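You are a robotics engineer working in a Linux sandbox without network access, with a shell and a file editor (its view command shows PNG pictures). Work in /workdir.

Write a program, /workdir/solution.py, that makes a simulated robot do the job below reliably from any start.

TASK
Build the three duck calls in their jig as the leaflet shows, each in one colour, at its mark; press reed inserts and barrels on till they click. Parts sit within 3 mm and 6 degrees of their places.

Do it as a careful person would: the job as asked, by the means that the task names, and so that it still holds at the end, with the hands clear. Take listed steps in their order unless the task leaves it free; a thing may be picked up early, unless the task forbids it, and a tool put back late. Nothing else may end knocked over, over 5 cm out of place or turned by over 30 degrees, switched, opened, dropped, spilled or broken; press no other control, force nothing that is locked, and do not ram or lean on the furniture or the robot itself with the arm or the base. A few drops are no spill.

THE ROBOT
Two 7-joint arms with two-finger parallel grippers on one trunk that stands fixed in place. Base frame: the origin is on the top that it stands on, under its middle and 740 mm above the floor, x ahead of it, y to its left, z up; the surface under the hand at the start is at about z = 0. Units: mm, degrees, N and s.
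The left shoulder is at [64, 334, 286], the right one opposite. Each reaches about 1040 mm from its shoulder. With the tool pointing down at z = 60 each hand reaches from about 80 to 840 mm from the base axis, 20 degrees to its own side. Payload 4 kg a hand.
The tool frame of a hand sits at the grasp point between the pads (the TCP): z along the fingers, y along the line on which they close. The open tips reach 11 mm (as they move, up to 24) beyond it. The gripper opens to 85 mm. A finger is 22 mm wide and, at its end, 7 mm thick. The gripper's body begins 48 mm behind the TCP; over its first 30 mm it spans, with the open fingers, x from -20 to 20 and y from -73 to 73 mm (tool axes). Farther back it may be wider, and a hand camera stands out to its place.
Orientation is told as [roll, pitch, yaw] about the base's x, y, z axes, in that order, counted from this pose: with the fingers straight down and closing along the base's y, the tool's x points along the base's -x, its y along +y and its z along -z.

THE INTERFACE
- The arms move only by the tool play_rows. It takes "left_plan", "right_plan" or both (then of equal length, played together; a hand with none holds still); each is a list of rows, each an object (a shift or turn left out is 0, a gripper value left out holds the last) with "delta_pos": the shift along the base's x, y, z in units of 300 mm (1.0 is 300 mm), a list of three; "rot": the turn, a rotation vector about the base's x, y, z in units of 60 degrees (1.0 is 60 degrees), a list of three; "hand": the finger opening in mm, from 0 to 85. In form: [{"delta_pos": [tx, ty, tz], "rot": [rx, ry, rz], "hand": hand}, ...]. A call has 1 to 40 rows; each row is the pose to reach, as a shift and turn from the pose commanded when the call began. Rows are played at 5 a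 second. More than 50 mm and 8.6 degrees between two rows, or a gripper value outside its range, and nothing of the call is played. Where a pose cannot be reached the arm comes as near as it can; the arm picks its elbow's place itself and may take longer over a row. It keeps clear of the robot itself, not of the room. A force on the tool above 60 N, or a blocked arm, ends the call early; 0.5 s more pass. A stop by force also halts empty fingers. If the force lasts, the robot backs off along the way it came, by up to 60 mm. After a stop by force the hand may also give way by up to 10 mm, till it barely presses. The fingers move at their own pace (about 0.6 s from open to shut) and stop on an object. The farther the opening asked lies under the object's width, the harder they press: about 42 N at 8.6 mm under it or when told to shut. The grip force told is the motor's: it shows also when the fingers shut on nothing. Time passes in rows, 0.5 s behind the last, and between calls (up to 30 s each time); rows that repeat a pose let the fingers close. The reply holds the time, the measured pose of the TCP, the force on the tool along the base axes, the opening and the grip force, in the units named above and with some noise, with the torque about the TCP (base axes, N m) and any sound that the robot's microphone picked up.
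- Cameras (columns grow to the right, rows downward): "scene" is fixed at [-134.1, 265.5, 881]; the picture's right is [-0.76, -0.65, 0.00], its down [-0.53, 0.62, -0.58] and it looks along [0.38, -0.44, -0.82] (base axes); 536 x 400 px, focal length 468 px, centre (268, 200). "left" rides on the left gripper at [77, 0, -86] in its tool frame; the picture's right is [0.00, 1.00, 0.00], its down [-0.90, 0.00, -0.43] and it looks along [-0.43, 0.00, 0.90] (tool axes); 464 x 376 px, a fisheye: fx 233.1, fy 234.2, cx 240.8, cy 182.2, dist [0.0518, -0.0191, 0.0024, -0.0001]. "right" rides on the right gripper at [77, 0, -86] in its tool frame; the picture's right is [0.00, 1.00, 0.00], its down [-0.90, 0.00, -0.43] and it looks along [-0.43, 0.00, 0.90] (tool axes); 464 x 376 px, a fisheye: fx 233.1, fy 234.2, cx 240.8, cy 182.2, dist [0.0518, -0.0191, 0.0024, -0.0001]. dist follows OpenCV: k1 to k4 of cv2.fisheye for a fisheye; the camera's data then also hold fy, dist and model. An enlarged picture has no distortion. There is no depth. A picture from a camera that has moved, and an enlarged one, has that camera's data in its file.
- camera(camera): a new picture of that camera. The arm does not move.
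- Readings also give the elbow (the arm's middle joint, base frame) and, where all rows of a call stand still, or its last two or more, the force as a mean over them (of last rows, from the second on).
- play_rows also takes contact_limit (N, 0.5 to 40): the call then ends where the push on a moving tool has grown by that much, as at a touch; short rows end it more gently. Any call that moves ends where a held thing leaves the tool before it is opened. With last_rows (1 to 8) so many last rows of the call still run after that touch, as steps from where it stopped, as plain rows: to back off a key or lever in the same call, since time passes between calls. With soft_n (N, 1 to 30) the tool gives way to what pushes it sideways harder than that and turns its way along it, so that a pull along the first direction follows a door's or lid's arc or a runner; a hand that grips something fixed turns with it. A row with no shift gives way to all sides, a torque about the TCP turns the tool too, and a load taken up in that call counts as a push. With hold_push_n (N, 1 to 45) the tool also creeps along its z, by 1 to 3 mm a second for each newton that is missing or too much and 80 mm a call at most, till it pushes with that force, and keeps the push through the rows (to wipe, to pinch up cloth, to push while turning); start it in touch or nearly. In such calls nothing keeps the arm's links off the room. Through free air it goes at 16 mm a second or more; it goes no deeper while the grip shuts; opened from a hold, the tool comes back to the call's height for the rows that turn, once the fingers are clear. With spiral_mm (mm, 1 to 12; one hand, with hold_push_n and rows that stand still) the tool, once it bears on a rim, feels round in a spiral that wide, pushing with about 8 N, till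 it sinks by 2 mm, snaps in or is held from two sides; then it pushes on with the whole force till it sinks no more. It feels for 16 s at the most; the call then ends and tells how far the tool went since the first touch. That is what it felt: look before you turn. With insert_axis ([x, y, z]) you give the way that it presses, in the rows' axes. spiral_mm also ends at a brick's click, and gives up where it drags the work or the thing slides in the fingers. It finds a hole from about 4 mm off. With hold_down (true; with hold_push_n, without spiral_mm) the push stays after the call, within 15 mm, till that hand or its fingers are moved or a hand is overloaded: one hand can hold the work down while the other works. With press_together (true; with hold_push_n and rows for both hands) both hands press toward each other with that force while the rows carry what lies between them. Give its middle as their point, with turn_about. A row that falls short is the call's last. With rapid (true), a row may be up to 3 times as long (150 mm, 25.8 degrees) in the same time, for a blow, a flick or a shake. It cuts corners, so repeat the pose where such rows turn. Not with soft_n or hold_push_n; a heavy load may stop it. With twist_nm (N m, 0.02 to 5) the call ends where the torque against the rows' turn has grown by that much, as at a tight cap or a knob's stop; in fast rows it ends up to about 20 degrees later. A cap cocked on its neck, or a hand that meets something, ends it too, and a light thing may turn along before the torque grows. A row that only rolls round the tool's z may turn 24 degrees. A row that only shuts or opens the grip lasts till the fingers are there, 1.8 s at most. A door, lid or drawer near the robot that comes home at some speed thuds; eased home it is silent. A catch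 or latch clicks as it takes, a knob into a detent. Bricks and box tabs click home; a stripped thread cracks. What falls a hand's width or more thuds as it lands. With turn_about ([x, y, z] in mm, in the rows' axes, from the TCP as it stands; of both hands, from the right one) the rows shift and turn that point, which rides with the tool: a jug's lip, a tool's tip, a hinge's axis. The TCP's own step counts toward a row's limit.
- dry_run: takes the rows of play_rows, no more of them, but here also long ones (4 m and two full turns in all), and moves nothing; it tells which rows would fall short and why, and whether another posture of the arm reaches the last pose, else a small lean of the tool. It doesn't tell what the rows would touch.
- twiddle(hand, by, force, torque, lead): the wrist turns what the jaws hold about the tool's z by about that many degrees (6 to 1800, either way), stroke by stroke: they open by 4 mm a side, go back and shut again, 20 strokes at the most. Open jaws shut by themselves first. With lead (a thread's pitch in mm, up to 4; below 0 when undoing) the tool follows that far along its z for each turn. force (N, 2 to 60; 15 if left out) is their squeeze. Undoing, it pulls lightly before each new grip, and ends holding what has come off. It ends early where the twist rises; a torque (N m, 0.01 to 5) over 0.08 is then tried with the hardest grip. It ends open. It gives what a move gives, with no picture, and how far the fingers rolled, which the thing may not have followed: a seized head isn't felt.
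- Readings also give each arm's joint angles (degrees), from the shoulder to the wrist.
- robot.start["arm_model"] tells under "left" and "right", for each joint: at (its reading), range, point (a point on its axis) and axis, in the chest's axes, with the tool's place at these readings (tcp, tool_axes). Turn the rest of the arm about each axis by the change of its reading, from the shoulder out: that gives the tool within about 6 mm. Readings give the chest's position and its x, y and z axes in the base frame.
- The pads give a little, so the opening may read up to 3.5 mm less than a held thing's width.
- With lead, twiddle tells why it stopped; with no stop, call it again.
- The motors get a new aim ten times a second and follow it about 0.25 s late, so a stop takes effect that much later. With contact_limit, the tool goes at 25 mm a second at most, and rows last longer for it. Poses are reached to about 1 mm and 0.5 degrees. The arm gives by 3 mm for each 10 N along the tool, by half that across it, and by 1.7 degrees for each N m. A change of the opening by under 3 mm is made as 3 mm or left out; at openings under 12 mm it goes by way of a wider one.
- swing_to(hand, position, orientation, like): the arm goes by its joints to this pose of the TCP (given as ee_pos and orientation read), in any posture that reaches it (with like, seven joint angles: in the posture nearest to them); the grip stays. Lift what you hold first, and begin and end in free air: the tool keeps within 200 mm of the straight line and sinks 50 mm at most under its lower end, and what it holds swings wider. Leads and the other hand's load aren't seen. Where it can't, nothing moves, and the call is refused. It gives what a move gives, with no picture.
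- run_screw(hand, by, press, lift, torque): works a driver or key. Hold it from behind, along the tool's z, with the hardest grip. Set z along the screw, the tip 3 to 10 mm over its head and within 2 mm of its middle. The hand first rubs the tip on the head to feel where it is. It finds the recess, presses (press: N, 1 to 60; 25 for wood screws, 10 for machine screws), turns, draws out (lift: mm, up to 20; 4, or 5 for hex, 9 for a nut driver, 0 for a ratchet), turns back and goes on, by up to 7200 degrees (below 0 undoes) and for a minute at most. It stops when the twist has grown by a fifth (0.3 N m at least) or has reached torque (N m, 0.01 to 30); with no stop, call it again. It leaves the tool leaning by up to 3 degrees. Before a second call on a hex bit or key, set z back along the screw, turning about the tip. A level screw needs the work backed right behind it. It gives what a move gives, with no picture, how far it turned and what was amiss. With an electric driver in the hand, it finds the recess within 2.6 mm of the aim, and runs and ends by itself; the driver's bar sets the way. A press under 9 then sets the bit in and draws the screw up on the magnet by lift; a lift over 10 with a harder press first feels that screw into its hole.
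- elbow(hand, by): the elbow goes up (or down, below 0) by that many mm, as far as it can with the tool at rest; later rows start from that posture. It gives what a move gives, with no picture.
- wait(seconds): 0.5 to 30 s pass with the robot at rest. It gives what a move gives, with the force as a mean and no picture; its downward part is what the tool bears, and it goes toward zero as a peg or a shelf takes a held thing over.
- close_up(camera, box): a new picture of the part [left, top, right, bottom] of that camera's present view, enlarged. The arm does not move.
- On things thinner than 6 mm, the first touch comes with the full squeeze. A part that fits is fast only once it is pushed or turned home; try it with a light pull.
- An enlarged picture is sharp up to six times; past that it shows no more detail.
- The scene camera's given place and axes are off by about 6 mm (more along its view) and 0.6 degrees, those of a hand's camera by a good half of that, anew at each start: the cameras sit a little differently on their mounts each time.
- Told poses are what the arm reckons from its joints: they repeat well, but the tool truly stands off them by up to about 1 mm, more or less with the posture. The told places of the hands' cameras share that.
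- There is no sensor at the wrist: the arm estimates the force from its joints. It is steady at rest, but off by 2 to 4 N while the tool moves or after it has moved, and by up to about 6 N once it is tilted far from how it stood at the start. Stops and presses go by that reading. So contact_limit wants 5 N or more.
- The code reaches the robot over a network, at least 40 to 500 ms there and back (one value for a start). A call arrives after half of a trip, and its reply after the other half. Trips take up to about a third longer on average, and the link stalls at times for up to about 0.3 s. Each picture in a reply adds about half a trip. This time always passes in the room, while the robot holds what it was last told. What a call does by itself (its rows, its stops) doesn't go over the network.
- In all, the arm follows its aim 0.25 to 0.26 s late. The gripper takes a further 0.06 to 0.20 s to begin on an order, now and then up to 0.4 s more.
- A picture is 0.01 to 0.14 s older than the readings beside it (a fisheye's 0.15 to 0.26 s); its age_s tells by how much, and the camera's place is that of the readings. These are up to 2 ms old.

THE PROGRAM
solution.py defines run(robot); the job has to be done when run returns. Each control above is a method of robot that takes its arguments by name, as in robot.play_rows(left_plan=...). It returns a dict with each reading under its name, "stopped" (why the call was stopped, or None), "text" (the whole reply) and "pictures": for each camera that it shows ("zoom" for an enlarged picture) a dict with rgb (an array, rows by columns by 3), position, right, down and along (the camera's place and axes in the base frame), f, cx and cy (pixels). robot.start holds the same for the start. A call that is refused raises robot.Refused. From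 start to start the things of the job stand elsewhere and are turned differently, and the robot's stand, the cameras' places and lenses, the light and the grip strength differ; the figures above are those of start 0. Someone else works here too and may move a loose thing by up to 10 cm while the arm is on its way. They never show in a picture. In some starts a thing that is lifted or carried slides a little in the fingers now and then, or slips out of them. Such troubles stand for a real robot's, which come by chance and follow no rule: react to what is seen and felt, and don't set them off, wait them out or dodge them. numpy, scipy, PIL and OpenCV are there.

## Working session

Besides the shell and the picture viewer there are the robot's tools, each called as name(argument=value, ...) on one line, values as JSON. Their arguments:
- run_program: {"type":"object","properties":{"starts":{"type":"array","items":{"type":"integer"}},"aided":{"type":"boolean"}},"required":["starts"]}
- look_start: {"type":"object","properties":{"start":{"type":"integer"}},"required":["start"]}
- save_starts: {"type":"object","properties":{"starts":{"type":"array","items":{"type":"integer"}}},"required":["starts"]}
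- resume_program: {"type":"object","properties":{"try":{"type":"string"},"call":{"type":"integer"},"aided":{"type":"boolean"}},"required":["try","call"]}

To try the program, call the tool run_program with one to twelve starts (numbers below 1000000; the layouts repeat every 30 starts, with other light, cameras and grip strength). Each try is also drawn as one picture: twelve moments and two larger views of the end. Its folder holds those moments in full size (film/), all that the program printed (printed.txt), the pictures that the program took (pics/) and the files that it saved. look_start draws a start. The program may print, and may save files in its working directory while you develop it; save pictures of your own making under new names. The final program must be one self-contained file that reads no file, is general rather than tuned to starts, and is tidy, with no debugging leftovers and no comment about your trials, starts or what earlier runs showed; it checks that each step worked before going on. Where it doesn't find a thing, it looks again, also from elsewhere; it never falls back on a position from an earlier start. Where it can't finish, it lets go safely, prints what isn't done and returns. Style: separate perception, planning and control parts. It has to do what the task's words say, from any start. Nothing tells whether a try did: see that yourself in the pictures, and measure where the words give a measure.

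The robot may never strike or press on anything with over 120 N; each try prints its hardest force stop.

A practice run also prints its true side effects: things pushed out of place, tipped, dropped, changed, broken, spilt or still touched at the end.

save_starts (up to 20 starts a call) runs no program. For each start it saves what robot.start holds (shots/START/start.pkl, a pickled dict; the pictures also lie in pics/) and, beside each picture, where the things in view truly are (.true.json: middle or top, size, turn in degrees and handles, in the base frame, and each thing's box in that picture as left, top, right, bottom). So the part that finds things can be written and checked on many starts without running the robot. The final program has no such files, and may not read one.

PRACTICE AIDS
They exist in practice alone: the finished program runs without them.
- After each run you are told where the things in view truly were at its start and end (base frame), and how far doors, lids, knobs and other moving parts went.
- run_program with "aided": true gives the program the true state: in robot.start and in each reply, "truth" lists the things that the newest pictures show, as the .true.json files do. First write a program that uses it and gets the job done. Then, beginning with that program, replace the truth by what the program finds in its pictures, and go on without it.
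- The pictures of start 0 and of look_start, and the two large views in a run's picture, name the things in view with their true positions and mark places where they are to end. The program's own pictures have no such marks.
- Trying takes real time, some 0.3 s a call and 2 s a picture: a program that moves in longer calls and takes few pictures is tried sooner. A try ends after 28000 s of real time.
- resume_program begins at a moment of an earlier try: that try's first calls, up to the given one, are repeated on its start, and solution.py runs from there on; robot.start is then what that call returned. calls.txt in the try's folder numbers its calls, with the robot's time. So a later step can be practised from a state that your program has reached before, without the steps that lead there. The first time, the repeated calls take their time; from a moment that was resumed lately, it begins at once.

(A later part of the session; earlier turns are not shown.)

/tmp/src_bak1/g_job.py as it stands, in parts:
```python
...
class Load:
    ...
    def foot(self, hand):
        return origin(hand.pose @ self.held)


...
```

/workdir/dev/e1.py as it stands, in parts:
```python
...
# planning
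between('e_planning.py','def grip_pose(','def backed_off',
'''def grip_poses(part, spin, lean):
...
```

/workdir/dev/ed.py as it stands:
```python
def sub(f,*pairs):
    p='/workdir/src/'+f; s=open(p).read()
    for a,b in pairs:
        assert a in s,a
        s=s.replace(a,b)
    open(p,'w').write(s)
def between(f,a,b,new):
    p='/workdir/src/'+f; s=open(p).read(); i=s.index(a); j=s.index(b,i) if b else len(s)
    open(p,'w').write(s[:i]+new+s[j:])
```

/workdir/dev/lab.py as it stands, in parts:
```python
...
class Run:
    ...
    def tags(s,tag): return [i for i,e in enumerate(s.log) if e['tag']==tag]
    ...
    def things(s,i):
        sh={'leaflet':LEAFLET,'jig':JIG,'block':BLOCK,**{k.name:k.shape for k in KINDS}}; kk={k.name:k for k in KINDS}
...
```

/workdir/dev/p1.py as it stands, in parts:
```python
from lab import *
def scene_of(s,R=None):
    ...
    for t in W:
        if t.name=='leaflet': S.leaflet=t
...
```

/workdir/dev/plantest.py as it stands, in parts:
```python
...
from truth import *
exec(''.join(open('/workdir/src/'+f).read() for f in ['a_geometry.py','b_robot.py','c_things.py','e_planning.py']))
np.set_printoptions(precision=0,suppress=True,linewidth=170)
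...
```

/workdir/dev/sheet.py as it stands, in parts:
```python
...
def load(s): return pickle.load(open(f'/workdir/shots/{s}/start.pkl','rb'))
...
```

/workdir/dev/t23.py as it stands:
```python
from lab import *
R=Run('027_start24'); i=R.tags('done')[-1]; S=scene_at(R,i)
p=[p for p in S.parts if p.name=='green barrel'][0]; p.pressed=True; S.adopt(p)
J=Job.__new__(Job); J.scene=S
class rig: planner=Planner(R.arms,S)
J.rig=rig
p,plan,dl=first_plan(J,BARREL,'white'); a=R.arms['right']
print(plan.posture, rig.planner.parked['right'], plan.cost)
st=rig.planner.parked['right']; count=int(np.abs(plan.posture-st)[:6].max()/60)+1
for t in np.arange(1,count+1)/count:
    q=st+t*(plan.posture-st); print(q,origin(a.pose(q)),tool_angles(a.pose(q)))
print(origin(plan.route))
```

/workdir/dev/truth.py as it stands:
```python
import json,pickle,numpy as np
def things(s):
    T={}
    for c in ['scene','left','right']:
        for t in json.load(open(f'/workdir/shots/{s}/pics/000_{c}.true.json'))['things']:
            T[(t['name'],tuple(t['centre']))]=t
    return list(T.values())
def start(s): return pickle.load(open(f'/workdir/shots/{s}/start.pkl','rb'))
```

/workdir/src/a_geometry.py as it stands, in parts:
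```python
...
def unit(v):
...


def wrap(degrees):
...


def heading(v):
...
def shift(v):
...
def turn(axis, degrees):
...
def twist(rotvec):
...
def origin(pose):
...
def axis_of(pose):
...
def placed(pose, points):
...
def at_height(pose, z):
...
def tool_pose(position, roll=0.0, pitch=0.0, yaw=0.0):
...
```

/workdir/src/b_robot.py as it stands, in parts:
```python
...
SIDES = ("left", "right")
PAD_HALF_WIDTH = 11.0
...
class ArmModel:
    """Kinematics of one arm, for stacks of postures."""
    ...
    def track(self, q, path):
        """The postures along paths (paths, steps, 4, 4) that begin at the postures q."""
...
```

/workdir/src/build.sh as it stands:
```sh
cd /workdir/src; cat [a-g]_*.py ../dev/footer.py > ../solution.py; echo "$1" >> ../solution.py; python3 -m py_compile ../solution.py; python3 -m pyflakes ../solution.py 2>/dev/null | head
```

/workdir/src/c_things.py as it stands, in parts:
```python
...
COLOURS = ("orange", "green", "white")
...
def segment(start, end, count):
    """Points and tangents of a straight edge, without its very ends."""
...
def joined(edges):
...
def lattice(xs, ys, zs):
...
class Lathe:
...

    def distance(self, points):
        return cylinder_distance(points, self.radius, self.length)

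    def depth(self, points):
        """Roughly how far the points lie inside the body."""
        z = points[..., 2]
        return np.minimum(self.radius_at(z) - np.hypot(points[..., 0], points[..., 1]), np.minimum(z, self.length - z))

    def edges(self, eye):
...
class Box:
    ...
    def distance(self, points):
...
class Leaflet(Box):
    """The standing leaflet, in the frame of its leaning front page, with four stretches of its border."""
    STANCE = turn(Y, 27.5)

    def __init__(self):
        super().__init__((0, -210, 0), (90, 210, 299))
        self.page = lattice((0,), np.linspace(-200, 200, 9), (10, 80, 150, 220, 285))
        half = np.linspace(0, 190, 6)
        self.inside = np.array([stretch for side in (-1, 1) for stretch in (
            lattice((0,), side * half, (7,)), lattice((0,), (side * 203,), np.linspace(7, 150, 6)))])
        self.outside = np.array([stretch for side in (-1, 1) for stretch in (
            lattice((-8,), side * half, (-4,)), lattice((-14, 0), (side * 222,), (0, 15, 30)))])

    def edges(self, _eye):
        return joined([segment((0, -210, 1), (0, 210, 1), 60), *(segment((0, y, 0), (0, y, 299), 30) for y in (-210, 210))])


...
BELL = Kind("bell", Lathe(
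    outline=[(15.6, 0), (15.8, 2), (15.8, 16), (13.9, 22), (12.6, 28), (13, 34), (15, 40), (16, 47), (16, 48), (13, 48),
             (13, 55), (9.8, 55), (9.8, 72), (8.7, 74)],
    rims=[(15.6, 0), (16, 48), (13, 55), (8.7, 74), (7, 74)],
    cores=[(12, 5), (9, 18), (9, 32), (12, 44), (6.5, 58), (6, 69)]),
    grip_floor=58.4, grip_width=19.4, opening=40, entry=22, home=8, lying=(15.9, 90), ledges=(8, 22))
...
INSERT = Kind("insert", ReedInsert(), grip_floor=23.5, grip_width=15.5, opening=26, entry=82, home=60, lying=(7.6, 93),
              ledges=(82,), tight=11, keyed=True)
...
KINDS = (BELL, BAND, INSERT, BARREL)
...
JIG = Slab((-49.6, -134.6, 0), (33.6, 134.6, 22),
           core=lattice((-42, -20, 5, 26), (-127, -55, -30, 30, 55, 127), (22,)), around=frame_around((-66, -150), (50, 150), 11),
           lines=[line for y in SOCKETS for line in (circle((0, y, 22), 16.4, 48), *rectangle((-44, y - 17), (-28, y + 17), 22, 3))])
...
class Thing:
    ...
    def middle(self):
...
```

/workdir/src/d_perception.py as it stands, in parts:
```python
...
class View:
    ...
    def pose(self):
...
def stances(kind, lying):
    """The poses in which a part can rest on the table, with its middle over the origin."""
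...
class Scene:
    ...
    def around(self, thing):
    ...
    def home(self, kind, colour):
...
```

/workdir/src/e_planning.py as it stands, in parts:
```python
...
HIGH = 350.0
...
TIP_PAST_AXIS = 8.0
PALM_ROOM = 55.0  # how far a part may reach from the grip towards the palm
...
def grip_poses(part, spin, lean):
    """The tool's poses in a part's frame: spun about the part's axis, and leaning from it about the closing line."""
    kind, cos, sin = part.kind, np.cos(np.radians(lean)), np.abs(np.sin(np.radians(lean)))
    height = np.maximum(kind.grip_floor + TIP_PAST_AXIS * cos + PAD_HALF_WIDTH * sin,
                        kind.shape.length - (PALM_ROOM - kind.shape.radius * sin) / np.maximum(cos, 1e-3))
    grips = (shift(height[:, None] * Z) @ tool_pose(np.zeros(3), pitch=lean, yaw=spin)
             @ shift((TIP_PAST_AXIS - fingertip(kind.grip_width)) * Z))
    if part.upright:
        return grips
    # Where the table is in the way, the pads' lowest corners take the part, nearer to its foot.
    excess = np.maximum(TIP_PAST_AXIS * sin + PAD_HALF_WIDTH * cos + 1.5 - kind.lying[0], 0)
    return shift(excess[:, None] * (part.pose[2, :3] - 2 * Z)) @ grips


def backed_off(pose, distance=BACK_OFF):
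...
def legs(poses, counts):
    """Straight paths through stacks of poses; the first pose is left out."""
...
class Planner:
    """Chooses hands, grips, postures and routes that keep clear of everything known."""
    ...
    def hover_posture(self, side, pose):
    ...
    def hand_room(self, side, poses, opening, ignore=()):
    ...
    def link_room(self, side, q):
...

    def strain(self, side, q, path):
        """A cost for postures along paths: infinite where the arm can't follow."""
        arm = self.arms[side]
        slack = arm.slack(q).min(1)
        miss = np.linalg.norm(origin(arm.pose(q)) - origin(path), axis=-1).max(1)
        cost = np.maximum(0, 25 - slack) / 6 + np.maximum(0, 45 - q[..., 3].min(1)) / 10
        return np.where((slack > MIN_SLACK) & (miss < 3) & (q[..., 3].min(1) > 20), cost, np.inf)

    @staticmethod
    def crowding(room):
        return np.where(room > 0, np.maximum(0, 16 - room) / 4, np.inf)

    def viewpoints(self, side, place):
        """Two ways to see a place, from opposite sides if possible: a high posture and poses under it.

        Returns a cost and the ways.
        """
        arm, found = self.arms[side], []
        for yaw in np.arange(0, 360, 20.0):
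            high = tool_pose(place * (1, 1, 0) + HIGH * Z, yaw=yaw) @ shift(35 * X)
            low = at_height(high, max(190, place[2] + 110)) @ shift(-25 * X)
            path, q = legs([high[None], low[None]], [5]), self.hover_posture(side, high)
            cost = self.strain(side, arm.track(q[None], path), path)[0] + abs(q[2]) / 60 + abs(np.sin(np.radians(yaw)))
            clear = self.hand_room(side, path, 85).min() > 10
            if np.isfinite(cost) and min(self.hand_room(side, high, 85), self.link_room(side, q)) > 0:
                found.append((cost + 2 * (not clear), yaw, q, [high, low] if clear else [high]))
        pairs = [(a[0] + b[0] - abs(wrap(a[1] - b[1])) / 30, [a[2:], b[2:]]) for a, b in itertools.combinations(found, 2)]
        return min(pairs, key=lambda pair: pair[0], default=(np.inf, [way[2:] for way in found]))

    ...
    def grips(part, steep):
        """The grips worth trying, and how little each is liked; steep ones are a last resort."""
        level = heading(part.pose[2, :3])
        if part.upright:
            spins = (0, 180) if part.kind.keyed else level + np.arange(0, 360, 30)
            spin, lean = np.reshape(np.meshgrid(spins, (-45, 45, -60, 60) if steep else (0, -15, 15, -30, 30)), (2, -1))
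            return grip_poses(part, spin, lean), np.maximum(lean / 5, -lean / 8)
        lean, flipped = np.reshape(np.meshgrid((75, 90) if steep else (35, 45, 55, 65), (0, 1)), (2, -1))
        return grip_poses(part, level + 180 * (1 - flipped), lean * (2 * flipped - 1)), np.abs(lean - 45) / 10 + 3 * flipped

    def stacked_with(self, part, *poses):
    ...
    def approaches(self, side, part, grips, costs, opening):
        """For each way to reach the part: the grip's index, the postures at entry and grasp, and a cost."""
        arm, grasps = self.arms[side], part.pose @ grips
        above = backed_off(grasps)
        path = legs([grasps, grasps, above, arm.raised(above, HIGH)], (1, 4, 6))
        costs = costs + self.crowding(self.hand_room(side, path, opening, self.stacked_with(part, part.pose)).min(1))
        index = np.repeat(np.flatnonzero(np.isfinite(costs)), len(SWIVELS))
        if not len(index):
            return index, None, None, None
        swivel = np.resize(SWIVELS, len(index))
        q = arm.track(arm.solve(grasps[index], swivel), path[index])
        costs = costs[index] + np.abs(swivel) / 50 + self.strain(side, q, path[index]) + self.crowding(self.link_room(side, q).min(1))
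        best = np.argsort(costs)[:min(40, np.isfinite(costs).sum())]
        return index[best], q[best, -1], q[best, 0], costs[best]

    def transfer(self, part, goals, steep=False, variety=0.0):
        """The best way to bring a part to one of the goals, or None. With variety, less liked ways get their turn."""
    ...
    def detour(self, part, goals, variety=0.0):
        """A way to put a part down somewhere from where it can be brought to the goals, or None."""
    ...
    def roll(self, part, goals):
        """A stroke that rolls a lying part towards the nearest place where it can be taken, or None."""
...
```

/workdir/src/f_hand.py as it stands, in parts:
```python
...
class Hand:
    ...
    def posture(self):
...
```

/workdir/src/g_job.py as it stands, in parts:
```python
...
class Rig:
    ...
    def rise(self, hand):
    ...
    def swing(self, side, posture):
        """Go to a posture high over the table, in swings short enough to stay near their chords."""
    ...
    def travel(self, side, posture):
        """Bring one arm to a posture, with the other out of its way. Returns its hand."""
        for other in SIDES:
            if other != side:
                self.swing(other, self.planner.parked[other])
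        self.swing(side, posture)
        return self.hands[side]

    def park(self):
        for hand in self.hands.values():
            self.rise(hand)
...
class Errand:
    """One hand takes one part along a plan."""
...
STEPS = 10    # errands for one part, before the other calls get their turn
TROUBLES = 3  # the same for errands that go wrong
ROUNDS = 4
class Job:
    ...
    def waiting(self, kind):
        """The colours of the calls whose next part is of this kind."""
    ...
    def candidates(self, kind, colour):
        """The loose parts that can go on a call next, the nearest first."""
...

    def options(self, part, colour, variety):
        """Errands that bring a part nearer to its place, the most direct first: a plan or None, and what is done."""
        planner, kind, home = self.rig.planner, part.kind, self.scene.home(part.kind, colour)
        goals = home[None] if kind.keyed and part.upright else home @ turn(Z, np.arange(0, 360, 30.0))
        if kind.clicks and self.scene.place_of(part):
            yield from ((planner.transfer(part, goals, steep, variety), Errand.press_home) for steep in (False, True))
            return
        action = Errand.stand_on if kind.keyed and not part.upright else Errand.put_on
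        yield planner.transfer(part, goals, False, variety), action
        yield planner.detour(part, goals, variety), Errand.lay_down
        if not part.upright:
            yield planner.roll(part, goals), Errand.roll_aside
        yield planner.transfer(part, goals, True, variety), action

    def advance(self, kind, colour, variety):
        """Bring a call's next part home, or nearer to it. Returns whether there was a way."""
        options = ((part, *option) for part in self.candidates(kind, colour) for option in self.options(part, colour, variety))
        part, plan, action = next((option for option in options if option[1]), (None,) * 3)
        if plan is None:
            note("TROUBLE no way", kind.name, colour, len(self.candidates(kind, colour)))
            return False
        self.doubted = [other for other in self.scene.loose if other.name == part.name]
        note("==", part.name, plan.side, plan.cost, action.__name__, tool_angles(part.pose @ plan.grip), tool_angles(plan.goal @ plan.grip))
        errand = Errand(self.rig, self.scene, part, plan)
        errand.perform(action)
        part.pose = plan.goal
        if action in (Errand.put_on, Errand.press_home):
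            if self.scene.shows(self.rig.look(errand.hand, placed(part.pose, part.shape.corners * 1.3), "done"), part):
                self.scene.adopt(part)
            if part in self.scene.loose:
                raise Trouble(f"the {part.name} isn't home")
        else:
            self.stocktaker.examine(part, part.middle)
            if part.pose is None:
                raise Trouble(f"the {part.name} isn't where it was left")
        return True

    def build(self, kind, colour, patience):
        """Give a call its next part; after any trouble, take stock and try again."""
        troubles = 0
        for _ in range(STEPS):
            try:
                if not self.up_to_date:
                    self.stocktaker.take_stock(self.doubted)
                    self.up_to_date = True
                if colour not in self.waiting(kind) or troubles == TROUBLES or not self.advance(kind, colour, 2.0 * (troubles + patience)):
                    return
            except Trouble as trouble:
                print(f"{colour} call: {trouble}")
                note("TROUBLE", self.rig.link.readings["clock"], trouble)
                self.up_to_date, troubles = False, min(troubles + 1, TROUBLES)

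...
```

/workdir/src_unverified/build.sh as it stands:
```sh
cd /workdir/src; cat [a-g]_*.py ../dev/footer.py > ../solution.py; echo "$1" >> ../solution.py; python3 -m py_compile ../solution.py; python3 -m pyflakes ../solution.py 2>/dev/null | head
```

```bash
cd /workdir; python3 - <<'E'
import sys; sys.path.insert(0,'dev')
from ed import *
sub('c_things.py',
('''    """The standing leaflet, in the frame of its leaning front page, with four stretches of its border."""
    STANCE = turn(Y, 27.5)

    def __init__(self):
        super().__init__((0, -210, 0), (90, 210, 299))
''','''    """The standing leaflet, in the frame of its leaning front page, with four stretches of its border.

    It is taken to fill the wedge between that page and its foot.
    """
    STANCE = turn(Y, 27.5)
    TOP, HEEL = np.array([0, 0, 299.0]), np.array([172, 0, 89.0])

    def __init__(self):
        super().__init__((0, -210, 0), (self.HEEL[0], 210, self.TOP[2]))
        self.back = unit(np.cross(self.HEEL - self.TOP, Y))
        self.hull = np.vstack([lattice((0,), np.linspace(-210, 210, 8), (0,)) + t * end
                               for end in (self.TOP, self.HEEL) for t in np.linspace(0, 1, 8)])
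'''),
('''    def edges(self, _eye):
        return joined([segment((0, -210, 1)''','''    def distance(self, points):
        return np.maximum(super().distance(points), (points - self.TOP) @ self.back)

    def depth(self, points):
        return -self.distance(points)

    def edges(self, _eye):
        return joined([segment((0, -210, 1)'''))
sub('e_planning.py',
('''    kind, cos, sin = part.kind, np.cos(np.radians(lean)), np.abs(np.sin(np.radians(lean)))
    height = np.maximum(kind.grip_floor + TIP_PAST_AXIS * cos + PAD_HALF_WIDTH * sin,
                        kind.shape.length - (PALM_ROOM - kind.shape.radius * sin) / np.maximum(cos, 1e-3))
''','''    kind, cos, sin = part.kind, np.abs(np.cos(np.radians(lean))), np.abs(np.sin(np.radians(lean)))
    under_palm = kind.shape.length - (PALM_ROOM - kind.shape.radius * sin) / np.maximum(cos, 1e-3)
    height = np.maximum(kind.grip_floor + TIP_PAST_AXIS * cos + PAD_HALF_WIDTH * sin, under_palm * (np.abs(lean) < 90))
'''),
('''        lean, flipped = np.reshape(np.meshgrid((75, 90) if steep else (35, 45, 55, 65), (0, 1)), (2, -1))
        return grip_poses(part, level + 180 * (1 - flipped), lean * (2 * flipped - 1)), np.abs(lean - 45) / 10 + 3 * flipped
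''','''        leans = (35, 45, 55, 65) if not steep else (75, 90) if part.kind is BELL else (75, 90, 110, 130, 145)
        lean, flipped = np.reshape(np.meshgrid(leans, (0, 1)), (2, -1))
        camera_under = np.where(flipped, lean < 90, lean > 90)
        costs = np.abs(lean - (80 if steep else 45)) / 10 + 3 * camera_under
        return grip_poses(part, level + 180 * (1 - flipped), lean * (2 * flipped - 1)), costs
'''),
('''        best = np.argsort(costs)[:min(40, np.isfinite(costs).sum())]
        return index[best]''','''        best = np.argsort(costs)[:min(40, np.isfinite(costs).sum())]
        best = best[self.swing_room(side, q[best, -1]) > 0]
        return index[best]'''),
('''    def strain(self''','''    def swing_room(self, side, q):
        """The least room of the arm on its swing from where it is parked to each posture."""
        parked = self.parked[side]
        way = parked + np.linspace(0, 1, 12)[1:-1, None] * (q[..., None, :] - parked)
        poses = self.arms[side].pose(way)
        poses = at_height(poses, np.maximum(origin(poses)[..., 2], HIGH))
        return np.minimum(self.hand_room(side, poses, 85), self.link_room(side, way)).min(-1)

    def strain(self'''))
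between('e_planning.py','    def viewpoints(self','    @staticmethod\n    def grips','''    def viewpoint(self, side, place, lean, yaw):
        """A cost, a high posture and the poses under it from which to see a place; or None."""
        arm = self.arms[side]
        outward = unit((place - arm.shoulder) * (1, 1, 0))
        aim = shift(place) @ twist(lean * np.cross(Z, outward)) @ tool_pose(np.zeros(3), yaw=yaw)
        high, low = (backed_off(aim, (z - place[2]) / np.cos(np.radians(lean))) @ shift(x * X)
                     for z, x in ((HIGH, 35), (max(190, place[2] + 110), 10)))
        path, q = legs([high[None], low[None]], [5]), self.hover_posture(side, high)
        cost = self.strain(side, arm.track(q[None], path), path)[0] + abs(q[2]) / 60 + abs(np.sin(np.radians(yaw))) + abs(lean) / 10
        if np.isinf(cost) or min(self.hand_room(side, high, 85), self.link_room(side, q), self.swing_room(side, q)) < 0:
            return None
        return (cost, q, [high, low]) if self.hand_room(side, path, 85).min() > 10 else (cost + 2, q, [high])

    def viewpoints(self, side, place):
        """A cost and two ways to see a place, from opposite sides if possible. The hand leans only where it has to."""
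        found = []
        for leans in ((0,), (30, -30)):
            found += [(yaw, *way) for lean in leans for yaw in np.arange(0, 360, 20.0) if (way := self.viewpoint(side, place, lean, yaw))]
            if len(found) > 3:
                break
        pairs = [(a[1] + b[1] - abs(wrap(a[0] - b[0])) / 30, [a[2:], b[2:]]) for a, b in itertools.combinations(found, 2)]
        return min(pairs, key=lambda pair: pair[0], default=(np.inf, [way[2:] for way in found]))

''')
E
python3 dev/t23.py; cat dev/p3.py; ls runs | tr '\n' ' '
```

```text
home? [0. 0. 0.] 0.0 0.0
[-134.7     9.28   40.69  102.11  -10.05  107.76   -5.77] [-65.8    0.54   0.35  92.59   0.    86.87 -53.85] 10.3434021312741
[-100.25    4.91   20.52   97.35   -5.03   97.32  -29.81] [ -37.68 -554.96  348.01] [  6.98 -18.29  27.87]
[-134.7     9.28   40.69  102.11  -10.05  107.76   -5.77] [-105.66 -407.17  349.98] [ -0.   -37.    -2.92]
[[ -66.59 -409.17  188.06]
 [ -65.87 -444.59  188.06]
 [ -55.88 -481.86  188.06]
 [ -36.   -518.67  188.06]
 [  -6.18 -552.58  188.06]
 [  33.1  -581.12  188.06]
 [  80.73 -601.96  188.06]
 [ 135.1  -612.96  188.06]
 [ 194.08 -612.39  188.06]
 [ 255.14 -598.95  188.06]
 [ 315.45 -571.93  188.06]
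 [ 372.   -531.21  188.06]
 [ 421.7  -477.37  188.06]]
from p2 import *
rng=np.random.default_rng(int(sys.argv[1]))
for d in sys.argv[2:]:
  for kind in KINDS:
    R,S,J=setup(d); build_to(S,kind); out=[]
    for n in range(4):
        c=COLOURS[rng.integers(3)]; p=J.candidates(kind,c)[0]; old=p.pose
        while True:
            pose=shift((rng.uniform(80,560),origin(S.jig.pose)[1]+rng.uniform(-330,330),0))@turn(Z,rng.uniform(0,360))@stances(kind,True)[0]@turn(Z,rng.uniform(0,360))
            gap=min(t.distance(placed(pose,kind.shape.hull)).min() for t in S.around(p))
            if gap>0 and np.hypot(*(p.at(pose).middle[:2]-(64,334)))>90 and np.hypot(*(p.at(pose).middle[:2]-(64,-334)))>90: break
        p.pose=pose; s=f"{kind.name[:3]} g{gap:.0f}"; t0=time.time()
        for _ in range(8):
            plan,dl=next((o for o in J.options(p,c,0) if o[0]),(None,None))
            if plan is None: s+=f' FAIL{p.middle.round()}{heading(axis_of(p.pose)):.0f}'; break
            s+=f" {dl.__name__[:3]}{plan.cost:.0f}"; p.pose=plan.goal
            if dl in (Errand.put_on,Errand.press_home): break
        out.append(s+f" {time.time()-t0:.0f}s"); p.pose=old
    print(d[-2:],' | '.join(out))
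002_start1 004_start0 005_start0 006_start0 007_start0 008_start0 009_start4 010_start4 011_start4 012_start4 014_start4 015_start0 015_start1 016_start4 017_start4 018_start4 019_start4 020_start2 020_start3 020_start5 020_start6 020_start7 020_start8 021_start4 022_start4 023_start10 023_start11 023_start12 023_start13 023_start14 023_start15 023_start16 023_start9 024_start17 025_start17 025_start18 025_start19 026_start10 026_start18 026_start20 026_start21 027_start22 027_start23 027_start24 027_start25 027_start26 027_start27 027_start28 027_start29 
```

```bash
cd /workdir; cat dev/p2.py | head -30; python3 - <<'E'
import sys; sys.path.insert(0,'dev')
from lab import *
out={}
for d in sorted(glob.glob('/workdir/runs/*')):
    n=d.split('/')[-1]; s=int(n.split('start')[1])
    try:
        R=Run(n); j=[t for t in R.things(R.tags('pick')[0]) if t.name=='jig'][0]; out[s]=[*origin(j.pose)[:2].round(1),round(float(heading(j.pose[:3,0])),1)]
    except Exception as e: pass
print({k:out[k] for k in sorted(out)}); json.dump(out,open('dev/jigs.json','w'))
E
cat dev/plantest.py | head -40
```

```text
from p1 import *
QUIET[0]=True
def setup(d):
    R=Run(d); s=int(d.split('start')[1]); S=scene_of(s); S.jig=R.things(R.tags('pick')[0])[1]
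    J=Job.__new__(Job); J.scene=S
    class rig: planner=Planner(R.arms,S)
    J.rig=rig; return R,S,J
def build_to(S,kind):
    for k in KINDS[:KINDS.index(kind)]:
        for c in COLOURS:
            p=next(p for p in S.loose if p.kind is k and p.colour in (c,'brass')); p.pose=S.home(k,c); S.calls[c].append(p)
if __name__=='__main__':
    R,S,J=setup('024_start17'); build_to(S,INSERT); p=[p for p in S.parts if p.name=='white insert'][0]
    p.pose=shift((482,-150,7.6))@pose_from((0,0,0),[(-.11,-.05,.99),np.cross((-.45,.89,-0.05),(-.11,-.05,.99)),(-.45,.89,-0.05)])@shift(-p.shape.middle)
    P=J.rig.planner; g,c=P.grips(p,False); print(p.pose)
    for side in SIDES:
        gr=p.pose@g; path=legs([gr,gr,backed_off(gr)],(1,4)); print(side,P.hand_room(side,path,p.kind.opening,[p]).min(1),origin(gr)[:,2],tool_angles(gr[0]))
        i,e,s,cc=P.approaches(side,p,g,c); print(i,cc)
        home=S.home(INSERT,'white'); pl=home@g; print([tool_angles(x).round() for x in pl]); print(P.hand_room(side,pl,26,P.stacked_with(p,home)))
{2: [np.float64(356.9), np.float64(83.7), -0.0], 3: [np.float64(357.3), np.float64(-13.8), 0.0], 4: [np.float64(359.0), np.float64(34.0), -0.0], 5: [np.float64(307.2), np.float64(35.0), -0.2], 6: [np.float64(308.9), np.float64(84.7), -0.1], 7: [np.float64(308.7), np.float64(134.8), 0.1], 8: [np.float64(286.1), np.float64(-65.3), -179.9], 9: [np.float64(356.9), np.float64(-15.2), -0.5], 10: [np.float64(307.7), np.float64(134.8), 0.1], 11: [np.float64(357.9), np.float64(-64.6), -0.0], 13: [np.float64(308.3), np.float64(-64.8), 0.4], 14: [np.float64(358.6), np.float64(-13.9), 0.7], 15: [np.float64(357.0), np.float64(-15.3), 0.2], 16: [np.float64(308.7), np.float64(84.4), 0.2], 17: [np.float64(358.1), np.float64(185.0), 0.1], 18: [np.float64(357.8), np.float64(-65.1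), 0.0], 19: [np.float64(357.7), np.float64(-14.9), -0.0], 20: [np.float64(307.6), np.float64(-115.3), 0.0], 21: [np.float64(358.1), np.float64(84.3), -0.1], 22: [np.float64(358.6), np.float64(-115.1), -0.0], 23: [np.float64(357.4), np.float64(84.7), 0.0], 24: [np.float64(158.6), np.float64(-15.1), 0.1], 25: [np.float64(307.6), np.float64(-65.1), 0.1], 26: [np.float64(257.7), np.float64(35.4), 0.2], 27: [np.float64(358.2), np.float64(85.3), -0.1], 28: [np.float64(308.1), np.float64(-14.9), 0.1], 29: [np.float64(357.8), np.float64(-115.4), 0.1]}
import sys,time; sys.path.insert(0,'/workdir/dev')
from truth import *
exec(''.join(open('/workdir/src/'+f).read() for f in ['a_geometry.py','b_robot.py','c_things.py','e_planning.py']))
np.set_printoptions(precision=0,suppress=True,linewidth=170)
import json,glob
def truthworld(T):
    W=[]
    for t in T:
        n=t['name']; c=np.array(t['centre'],float); col=n.split()[0]
        if 'leaflet' in n: W.append(Thing('leaflet',LEAFLET,shift(c*(1,1,0))@turn(Z,t['yaw']+90)@shift((-96,0,0))@LEAFLET.STANCE,berth=8))
        elif 'block' in n: W.append(Thing('block',BLOCK,shift(c*(1,1,0))@turn(Z,t['yaw']+90)))
        else:
            k={'bell':BELL,'band':BAND,'insert':INSERT,'barrel':BARREL}[n.split()[-1]]
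            P=shift(c)@turn(Z,t['yaw']+(90 if k is INSERT else 0))@turn(Y,t['tilt'])@shift(-k.shape.length/2*Z)
            W.append(Thing(n,k.shape,P,k,col if k is not BAND else 'brass'))
    return W
if __name__=='__main__':
  J=json.load(open('/workdir/dev/jigs.json'))
  for s in map(int,sys.argv[1:]):
    st=start(s); T={(t['name'],tuple(t['centre'])):t for u in (s,s+30) if u<50 for t in things(u)}.values()
    W=truthworld(T); jig=Thing('jig',JIG,shift((J[str(s)][0],J[str(s)][1],0))@turn(Z,J[str(s)][2])); W.append(jig)
    arms={h:ArmModel(h,st) for h in SIDES}; P=Planner(arms,W); out=[]; t0=time.time(); done={c:[] for c in COLOURS}
    for k in (BELL,BAND,INSERT,BARREL):
        for i,p in enumerate([w for w in W if w.kind is k]):
            c=COLOURS[i] if k is BAND else p.colour
            g=jig.pose@shift((0,SOCKETS[COLOURS.index(c)],k.home)); goals=g[None] if k.keyed else g@turn(Z,np.arange(0,360,30.))
            pl=P.transfer(p,goals,done[c])
            if pl is None: out.append(f'**{k.name}{origin(p.pose)}{heading(axis_of(p.pose)):.0f}**')
            else:
                a=tool_angles(p.pose@pl.grip); b=tool_angles(pl.goal@pl.grip)
                out.append(f'{pl.side[0]}{pl.cost:.1f}'+(f'[{k.name[:3]} {a[1]:.0f},{a[2]:.0f}>{b[1]:.0f},{b[2]:.0f} z{pl.route[0,2,3]:.0f}]' if pl.cost>2.5 else ''))
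            p.pose=g; done[c].append(p)
    print(s,len(W),' '.join(out),f'{time.time()-t0:.0f}s',flush=True)
```

```bash
cd /workdir; cat > dev/p4.py <<'E'
from p2 import *
JIGS={int(k):v for k,v in json.load(open('/workdir/dev/jigs.json')).items()}; JIGS[8]=[308,-65,0]
def world(s):
    S=scene_of(s); x,y,h=JIGS[s]; S.jig=Thing('jig',JIG,shift((x,y,0))@turn(Z,h)); st=start(s)
    J=Job.__new__(Job); J.scene=S
    class rig: planner=Planner({h:ArmModel(h,st) for h in SIDES},S)
    J.rig=rig; return S,J
def chain(J,p,c):
    s=''
    for _ in range(8):
        plan,dl=next((o for o in J.options(p,c,0) if o[0]),(None,None))
        if plan is None: return s+f' **FAIL {p.name}{p.middle.round()}{heading(axis_of(p.pose)):.0f}**'
        s+=f"{'' if dl is Errand.put_on else dl.__name__[:3]}{plan.side[0].upper()}{plan.cost:.0f}"; p.pose=plan.goal
        if dl in (Errand.put_on,Errand.press_home): return s
        s+='>'
    return s+'**LOOP**'
if __name__=='__main__':
  mode=sys.argv[1]; rng=np.random.default_rng(int(sys.argv[2]))
  for s in map(int,sys.argv[3:]):
    if s not in JIGS: continue
    S,J=world(s); out=[]; t0=time.time()
    for k in KINDS:
        for c in COLOURS:
            P=J.candidates(k,c)
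            if not P: out.append('none'); continue
            p=P[0]
            if mode!='plain' and not (mode=='move' and k is INSERT):
              for _ in range(500):
                if mode=='move': a=rng.uniform(0,360); pose=shift(rng.uniform(50,100)*np.array([np.cos(a),np.sin(a),0]))@p.pose
                else:
                    m=p.middle*(1,1,0); m=m+rng.uniform()*(origin(S.home(k,c))*(1,1,0)-m)+rng.normal(size=3)*(60,60,0)
                    pose=shift(m)@turn(Z,rng.uniform(0,360))@stances(k,True)[0]@turn(Z,rng.uniform(0,360))
                H=placed(pose,k.shape.hull); gap=min(t.distance(H).min() for t in S.around(p))
                if gap>(8 if mode=='move' else 0) and min(np.hypot(H[:,0]-60,abs(H[:,1])-335).min(),np.hypot(H[:,0],H[:,1]).min())>(58 if mode=='move' else 48): p.pose=pose; break
            out.append(chain(J,p,c)); p.pose=S.home(k,c); S.calls[c].append(p)
    print(s,*out,f'{time.time()-t0:.0f}s',flush=True)
E
cd dev; export OMP_NUM_THREADS=1 OPENBLAS_NUM_THREADS=1; (python3 p4.py plain 0 $(seq 0 15) > /tmp/a.txt 2>&1 &  python3 p4.py plain 0 $(seq 16 29) > /tmp/b.txt 2>&1; wait); cat /tmp/a.txt /tmp/b.txt
```

```text
2 R0 L0 L0 R2 R2 L5 L4 L4 L2 R2 layL2>R3 R3 15s
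3 L0 L3 R0 L1 L2 L3 R5 R4 R5 L2 L9 L2 8s
4 R0 R2 L0 R2 L2 L4 L4 L4 L2 R1 layL3>R3 L1 16s
5 R0 R0 R0 R1 L2 L2 R4 L4 L2 L3 rolR-6>L11 R6 7s
6 R2 L0 R0 L3 L2 R2 R6 L10 L8 L5 layR9>L3 R4 10s
7 R2 L6 R4 R2 R1 R1 L6 L6 L4 L5 rolL-3>layL4>L6 layL5>R2 23s
8 R4 L1 R2 R1  **FAIL brass band[ 270. -143.    7.]0** L2 R4 R4 L5 R3 L10 L2 6s
9 L0 R0 R4 R2 L5 L4 R4 R5 R5 layR1>L1 R5 layR1>R2 20s
10 R2 L1 layL11>L2 R3 L3 L2 L7 L6 L5 L2 layL10>R2 L9 16s
11 L0 L0 R2 R1 R1 R3 L4 L4 R3 L7 R7 R3 7s
13 R0 R0 L0 R1 L4 R11 L4 R4 R4 R9 L6 R6 6s
14 R0 R0 R1 R1 R1 L1 L4 L4 L2 L4 layR4>R4 R9 15s
15 L0 R0 R4 R1 L1 L3 L4 L4 L2 R2 R13 R7 7s
16 L2 R0 R2 R3 L3 L2 L7 L6 L5 L4 R9 R3 9s
17 L2 L4 L0 R2 R2 R1 R5 L4 L3 L2 layL5>L3 R4 16s
18 R2 R0 R0 L2 L1 L4 L4 L4 L3 rolL-5>L6 R15 layL4>R4 13s
19 R0 L0 L1 L2 L2 R4 L4 L4 L2 R2 R3 layR2>R1 15s
20 R0 L0 L1 R1 L3 L4 L4 L4 L2 R11 layL8>L2 R8 10s
21 L1 R1 R2 R2 L1 L2 L4 L4 L2 L4 layR10>R2 R6 12s
22 R0 R0 L2 R1 R3 L4 L4 L4 L3 layR7>L2 layL3>R9 R2 19s
23 R0 R0 R4 R2 L3 L2 R5 R6 L6 L3 R5 R5 8s
24 R0 L0 R3 R3 L2 layL14>L1 R4 R5 R6 L4 L6 layR10>R3 22s
25 R1 L0 L0 R1 L1 L2 R4 R5 R6 R4 R7 layL5>L2 11s
26 L2 R0 R1 R2 L2 L3 R5 R5 L10 layL2>L3 rolR-1>layL8>R4 rolL-5>layL7>L6 61s
27 L1 L0 R2 R2 L2 L3 R5 R6 L6 R2 layL2>L4 L3 13s
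28 R0 R0 L1 L2 L1 L2 R4 R4 R4 R4 L5 L1 7s
29 R0 R2 R2 R2 R1 R3 L4 L4 L2 layR11>R3 layL3>L1 R3 14s
```

```bash
cd /workdir; cat runs/020_start8/notes.txt | head -30 | cut -c1-160; ls runs/020_start8; cd dev; export OMP_NUM_THREADS=1 OPENBLAS_NUM_THREADS=1; (timeout 560 python3 p4.py move 1 2 3 4 5 6 7 9 10 11 13 14 15 > /tmp/a.txt 2>&1 &  timeout 560 python3 p4.py move 1 $(seq 16 29) > /tmp/b.txt 2>&1; wait); cat /tmp/a.txt /tmp/b.txt
```

```text
leaflet 0.65 [565.95 -85.33   0.  ]
jig 0.61 [286.03 -67.74   0.  ]
pic 48 jig t 137.7
pic 49 jig t 140.5
pic 50 jig t 156.5
pic 51 jig t 159.4
calibrated [-0.83 -2.6   0.   -0.01  0.02 -0.64 -2.09 -1.48  0.02  0.02  0.05  0.07] [286.82 -65.13   0.  ] -179.93
misfit 0.19
pic 52 jig t 183.7
pic 53 jig t 186.7
pic 54 jig t 202.2
pic 55 jig t 205.0
calibrated [ 0.7  -2.35  0.02 -0.01  0.04 -0.68  1.15 -1.48  3.43 -0.21  0.05  0.02] [285.3  -65.41   0.02] -179.97
misfit 0.24
block 0.81 [[0.   0.02 0.56]
 [0.   0.47 0.04]
 [0.68 0.   0.01]] [ 0.35 -0.35]
bell orange [0.82 0.49 0.35 0.35 0.31 0.28]
bell green [0.84 0.79 0.68 0.43 0.39 0.23]
bell white [0.72 0.42 0.42 0.4  0.39 0.39]
band brass [0.76 0.69 0.29 0.24 0.23 0.23]
barrel orange [0.82 0.63 0.5  0.41 0.39 0.37]
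barrel green [0.85 0.45 0.39 0.38 0.38 0.36]
barrel white [0.75 0.72 0.54 0.48 0.42 0.36]
ends orange barrel [2.09 3.86]
settle 0.66 [ 318.75 -249.25   16.8 ]
ends green barrel [2.04 3.13]
settle 0.59 [223.33 -57.88  16.8 ]
ends white barrel [3.72 1.78]
settle 0.7 [ 490.94 -260.35   16.8 ]
calls.txt
film
film.png
log.pkl
notes.txt
pics
printed.txt
solution.py
2 R1 R0 L0 L3 R1 L3 L4 L4 L2 R7 layR2>R2 R4 13s
3 L0 L2 R1 L1 L2 L6 R5 R4 R5 L3 L5 L2 9s
4 R1 L3 L0 L2 L3 L2 L4 L4 L2 R2 layL2>R4 L1 19s
5 R0  **FAIL green bell[82. 21. 37.]0** R0 R1 L1 L3 R4 L4 L2 L4 layR2>R2 R10 15s
6 R2 L0 R1 L4 L3 R1 R6 L10 L8 L5 layR11>L3 layR9>R2 15s
7 R2 L9 R5 R2 R1 L2 L6 L6 L4 L5 L12 R5 6s
9 L0 R0 L3 R2 L2 L4 R4 R5 R5 L3 L3 layR1>L2 14s
10 R4 L1 L9 L4 L3 R1 L7 L6 L5 L2 layL6>L2 rolL-6>L5 11s
11 L0 L0 R2 L2 R1 L3 L4 L4 R3 L6 L4 layR2>R2 17s
13 R0 R0 L0 L3 L4 layR18>L2 L4 R4 R4 L3 layL4>L3 R12 19s
14 R0 R1 R0 R1 R1 L1 L4 L4 L2 L4 layR5>R3 R4 17s
15 L0 L0 R2 R2 L1 R1 L4 L4 L2 R2 L10 L4 7s
16 L2 L0 R1 R3 L2 L2 L7 L6 L5 L3 L13 R1 8s
17 L2 L2 L0 R3 R2 L2 R5 L4 L3 L2 L10 R6 9s
18 R2 R0 R0 L1 L1 layR14>R2 L4 L4 L3 layR7>L2 R15 R7 25s
19 R0 L0 L0 L2 L2 R3 L4 L4 L2 R2 R5 R8 7s
20 R0 L0 L2 R1 L4 L4 L4 L4 L2 L4 layL4>L4 layR1>R4 19s
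21 L1 L3 R3 R2 L1 L2 L4 L4 L2 L6 layL4>R4 R3 18s
22 R0 R0 L1 R1 R4 L3 L4 L4 L3 R8 layL4>R9 R3 10s
23 R0 R0 R5 R2 L2 L3 R5 R6 L6 L5 R2 R5 8s
24 R0 L0 R4 R3 L2 L2 R4 R5 R6 L6 L11 layR9>R3 11s
25 L0 L1 L0 L1 L2 L2 R4 R5 R6 L4 R8 layR3>R2 16s
26 L3 R0 R1 R2 L2 L1 R5 R5 L10 L4 R7 R5 8s
27 L1 L0 R8 R2 L3 L8 R5 R6 L6 R2 layL1>L4 R3 17s
28 L0 R0 L1 L2 L1 L2 R4 R4 R4 R2 L5 L7 7s
29 R0 R4 R2 L1 R1 L3 L4 L4 L2 layR8>L2 layL3>L1 R3 19s
```

look_start(start=8)

```text
clock: 0.0
left_ee_pos: [538.5, 409.8, 275.2]
left_orientation: [0.0, 0.0, 0.0]
left_wrist_force: [0.0, 0.0, 0.0]
left_ft_torque: [0.0, 0.0, 0.0]
left_grip_width: 85.1
left_grasp_force: 0.0
left_joint angles: [22.3, 31.9, 54.2, 80.7, -25.8, 80.3, -148.0]
left_elbow: [273.1, 251.0, 640.2]
right_ee_pos: [442.8, -123.6, 245.8]
right_orientation: [0.0, 0.0, 0.0]
right_wrist_force: [0.0, 0.0, 0.0]
right_ft_torque: [0.0, 0.0, 0.0]
right_grip_width: 85.1
right_grasp_force: 0.0
right_joint angles: [3.6, 24.5, -35.6, 92.1, 15.1, 68.3, 137.6]
right_elbow: [231.1, -326.0, 670.0]
chest position: [0.1, -0.1, 286.0]
chest axes: [[1.0, -0.0002, 0.0], [0.0002, 1.0, 0.0], [0.0, 0.0, 1.0]]
pictures: runs/028_start8/pics/000_scene.png, runs/028_start8/pics/000_right.png, runs/028_start8/pics/000_left.png
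```

View /workdir/runs/028_start8/pics/000_scene.png

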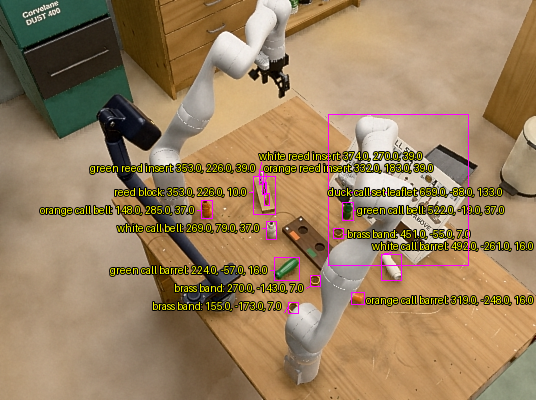

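```bash
cd /workdir/dev; sed -i 's/JIGS\[8\]=\[308,-65,0\]/JIGS[8]=[358,-15,0]/' p4.py; export OMP_NUM_THREADS=1 OPENBLAS_NUM_THREADS=1; (timeout 570 python3 p4.py fall 1 2 3 4 5 6 7 8 9 10 11 13 14 15 > /tmp/a.txt 2>&1 &  timeout 570 python3 p4.py fall 1 $(seq 16 29) > /tmp/b.txt 2>&1; wait); cat /tmp/a.txt /tmp/b.txt | sed 's/pre//g'
```

```text
2 layR7>R1 L7 L11 R6 R2 L2 layL6>staL3>L2 staL2>L1 rolL-3>staR4>L0 L3 layL2>R5 L4 36s
3 R7 R2 R9 R6 layL2>R1 R2 staR4>L1  **FAIL green insert[309. 157.   8.]162** rolR-3>staL4>R0 L2 rolR-5>R12 L2 16s
4 L6 rolR-5>R10 L1 L6 L17 L4 staL2>L0 staR1>L1 layR7>staR2>L0 L6 layL9>L3 layR2>L1 21s
5 L5 layR2>R3 rolL-3>rolL-6>rolL-6>layR9>R3 L8 L4 layL3>L1 staR4>R1 layL7>staR3>R0 staR4>L1 layL12>L1 R19 L1 73s
6 layR4>R2 R1 rolR-6>layL4>R1  **FAIL brass band[94. -9. 16.]-130** L14 R3 layR7>staL3>R1 staR4>R1 staL13>L1 R4 R4 R3 40s
7  **FAIL orange bell[314. 322.  16.]-40** rolL-2>rolL-2>rolL-2>rolL-2>R12 L8 rolL-3>rolL-4>layR6>R2 layR5>R1 layR2>L1 staR5>R2 layL7>staL2>R1 staR2>L0 R8 layR2>L6 R3 71s
8 layR2>R2 layL3>L2 R1 L8 layL4>R3 R5  **FAIL orange insert[296. 167.   8.]116**  **FAIL green insert[302. 150.   8.]170**  **FAIL white insert[287. -96.   8.]-106** L3 L6 L2 63s
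9 rolR-6>layR6>R1 L9 rolR-6>R8 L7 R6 rolL-5>rolL-4>layR12>R2 staL4>L0 staR6>L0 rolR1>staR6>L0 L4 L8 R6 37s
10 R9 layR6>R2 L6 R4 L5 R3 staR12>R1 staL4>R0 staR3>L0 R12 layR3>R3 R13 20s
11 L2 R5 L18 rolR-6>R13 layR6>R2 L2 staL13>L0 staR4>L0 rolR-1>staR6>R1 L5 rolR-6>L5 layR1>R2 25s
13 R2 L5 layL5>L2 layL6>L2 layL6>R2 R10 staL7>L0 staR6>R0 layL4>staR2>L1 L2 layR2>L5 layL6>L1 60s
14 L4 rolR-6>R4 R2 R4 R5 layR10>R2 rolL-3>staR2>L1 rolL0>layL9>staR2>L1 staL5>R1 layR10>R2 layR2>L2 R6 65s
15 L2 rolR-5>R3 R4 rolL-6>R1 R6 R8 rolL-4>staL4>L0 layR10>staL4>L1 staL4>L0 R6 layR6>L4 R7 22s
16 L6 rolL-5>R6 layR2>L2 L10 L5 layL4>R3 staR3>R2 staL9>R1 staL6>L0 layL1>L3 layR4>L4 R4 30s
17 layR6>R1 R3 R5 L7 L12 layL6>L1 layR5>staL1>R3 rolL-1>staR7>R2 staL6>L1 L3 R4 L2 31s
18 R2 L4 rolR-5>rolR-6>layR5>R2 rolL-5>layL7>R2 layL4>R1 R10 layL6>staR2>L0 layL8>staR1>L0 staL4>R1 R7 R4 R6 62s
19 L2 rolR-6>R5 R5 L2 L2 R11 staL8>L0 staR4>L0 layR6>staR3>L0 R2 layL3>L2 layL2>L1 30s
20 layR2>R2 rolL-6>R9 R6 layR4>R1 R5 L4 staL6>L1 staR6>L0 layR6>staL3>L1 R4 layL5>R5 L6 39s
21 layL1>L5 R4 L9 layR3>R2 rolL-6>layR4>R2 rolR-5>L7 staL9>L2 staL8>L0 layL11>staR2>L0 layL2>R3 R11 L2 55s
22 R2 R3 R6 L1 layR6>R5 layR7>L3 staR4>L0 rolL-1>layR7>staR3>R0 rolL-0>rolL-3>layR6>staR3>L2 layL4>R4 R9 rolL-6>R9 70s
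23 layR1>R1 R6 rolR-6>rolR-6>L8 L8  **FAIL brass band[411.  58.  16.]-53** R7 staR6>L1 staR3>L0 staL6>L1 L11 R2 R4 12s
24 layR3>R4 L4 layL4>L4 R5 rolR-5>rolR-6>layR4>R1 layR10>R4 layR10>staR2>R0 staR4>L1 layR6>staR2>L0 layR12>L3 layL3>L2 layL8>R4 82s
25 rolR-6>layR2>R2 L11 L2 R13 layR7>L2 R8 staL6>L0 staR8>L0 layL7>staR2>L2 L6 L11 R8 39s
26 layR5>R2 R3 layR5>L2 L8 rolL-4>R4 rolL-5>R10 staR4>R0 staR4>R0 layR9>staR3>L0 layL3>L2 layR6>R3 layL4>L2 41s
27 layR4>R2 layL6>L2 R3 R4 R4 R4 staR2>L2 layR6>staL1>R0 layR6>staL2>L1 layR1>R2 L10 L5 49s
```

```bash
cd /workdir; python3 - <<'E'
import sys; sys.path.insert(0,'dev')
from ed import *
sub('e_planning.py',
('''    def swing_room(self, side, q):
        """The least room of the arm on its swing from where it is parked to each posture."""
        parked = self.parked[side]
        way = parked + np.linspace(0, 1, 12)[1:-1, None] * (q[..., None, :] - parked)
''','''    def swing_room(self, side, q, start=None):
        """The least room of the arm on its swing to each posture, from a start or from where it is parked."""
        start = self.parked[side] if start is None else start
        way = start + np.linspace(0, 1, 12)[1:-1, None] * (q[..., None, :] - start)
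'''))
sub('g_job.py',
('''                self.swing(other, self.planner.parked[other])
        self.swing(side, posture)
''','''                self.swing(other, self.planner.parked[other])
        self.rise(self.hands[side])
        if self.planner.swing_room(side, posture, self.hands[side].posture) < 0:
            self.swing(side, self.planner.parked[side])
        self.swing(side, posture)
'''),
('''    def options(self, part, colour, variety):
        """Errands that bring a part nearer to its place, the most direct first: a plan or None, and what is done."""
''','''    def options(self, part, colour, variety, stuck):
        """Errands that bring a part nearer to its place: a plan or None, and what is done.

        The most direct comes first, unless the job is stuck there.
        """
'''),
('''        yield planner.transfer(part, goals, False, variety), action
        yield planner.detour(part, goals, variety), Errand.lay_down
        if not part.upright:
            yield planner.roll(part, goals), Errand.roll_aside
        yield planner.transfer(part, goals, True, variety), action
''','''        direct = planner.transfer(part, goals, False, variety), action
        if not stuck:
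            yield direct
        if not (part.upright and part.kind is INSERT):
            yield planner.detour(part, goals, variety), Errand.lay_down
        yield direct
        if not part.upright:
            yield planner.roll(part, goals), Errand.roll_aside
        yield planner.transfer(part, goals, True, variety), action
'''),
('''    def advance(self, kind, colour, variety):''','''    def advance(self, kind, colour, variety, stuck):'''),
('''self.options(part, colour, variety))''','''self.options(part, colour, variety, stuck))'''),
('''                if colour not in self.waiting(kind) or troubles == TROUBLES or not self.advance(kind, colour, 2.0 * (troubles + patience)):
                    return
''','''                if colour not in self.waiting(kind) or troubles == TROUBLES:
                    return
                if not self.advance(kind, colour, variety=2.0 * (troubles + patience), stuck=troubles == TROUBLES - 1):
                    return
                troubles = 0
'''),
("TROUBLES = 3  # the same for errands that go wrong","TROUBLES = 3  # the same for errands that go wrong in a row"))
E
sed -i 's/J.options(p,c,0)/J.options(p,c,0,False)/' dev/p3.py dev/p4.py dev/lab.py; sh src/build.sh "DROP=0.3"
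```

```text
(no output)
```

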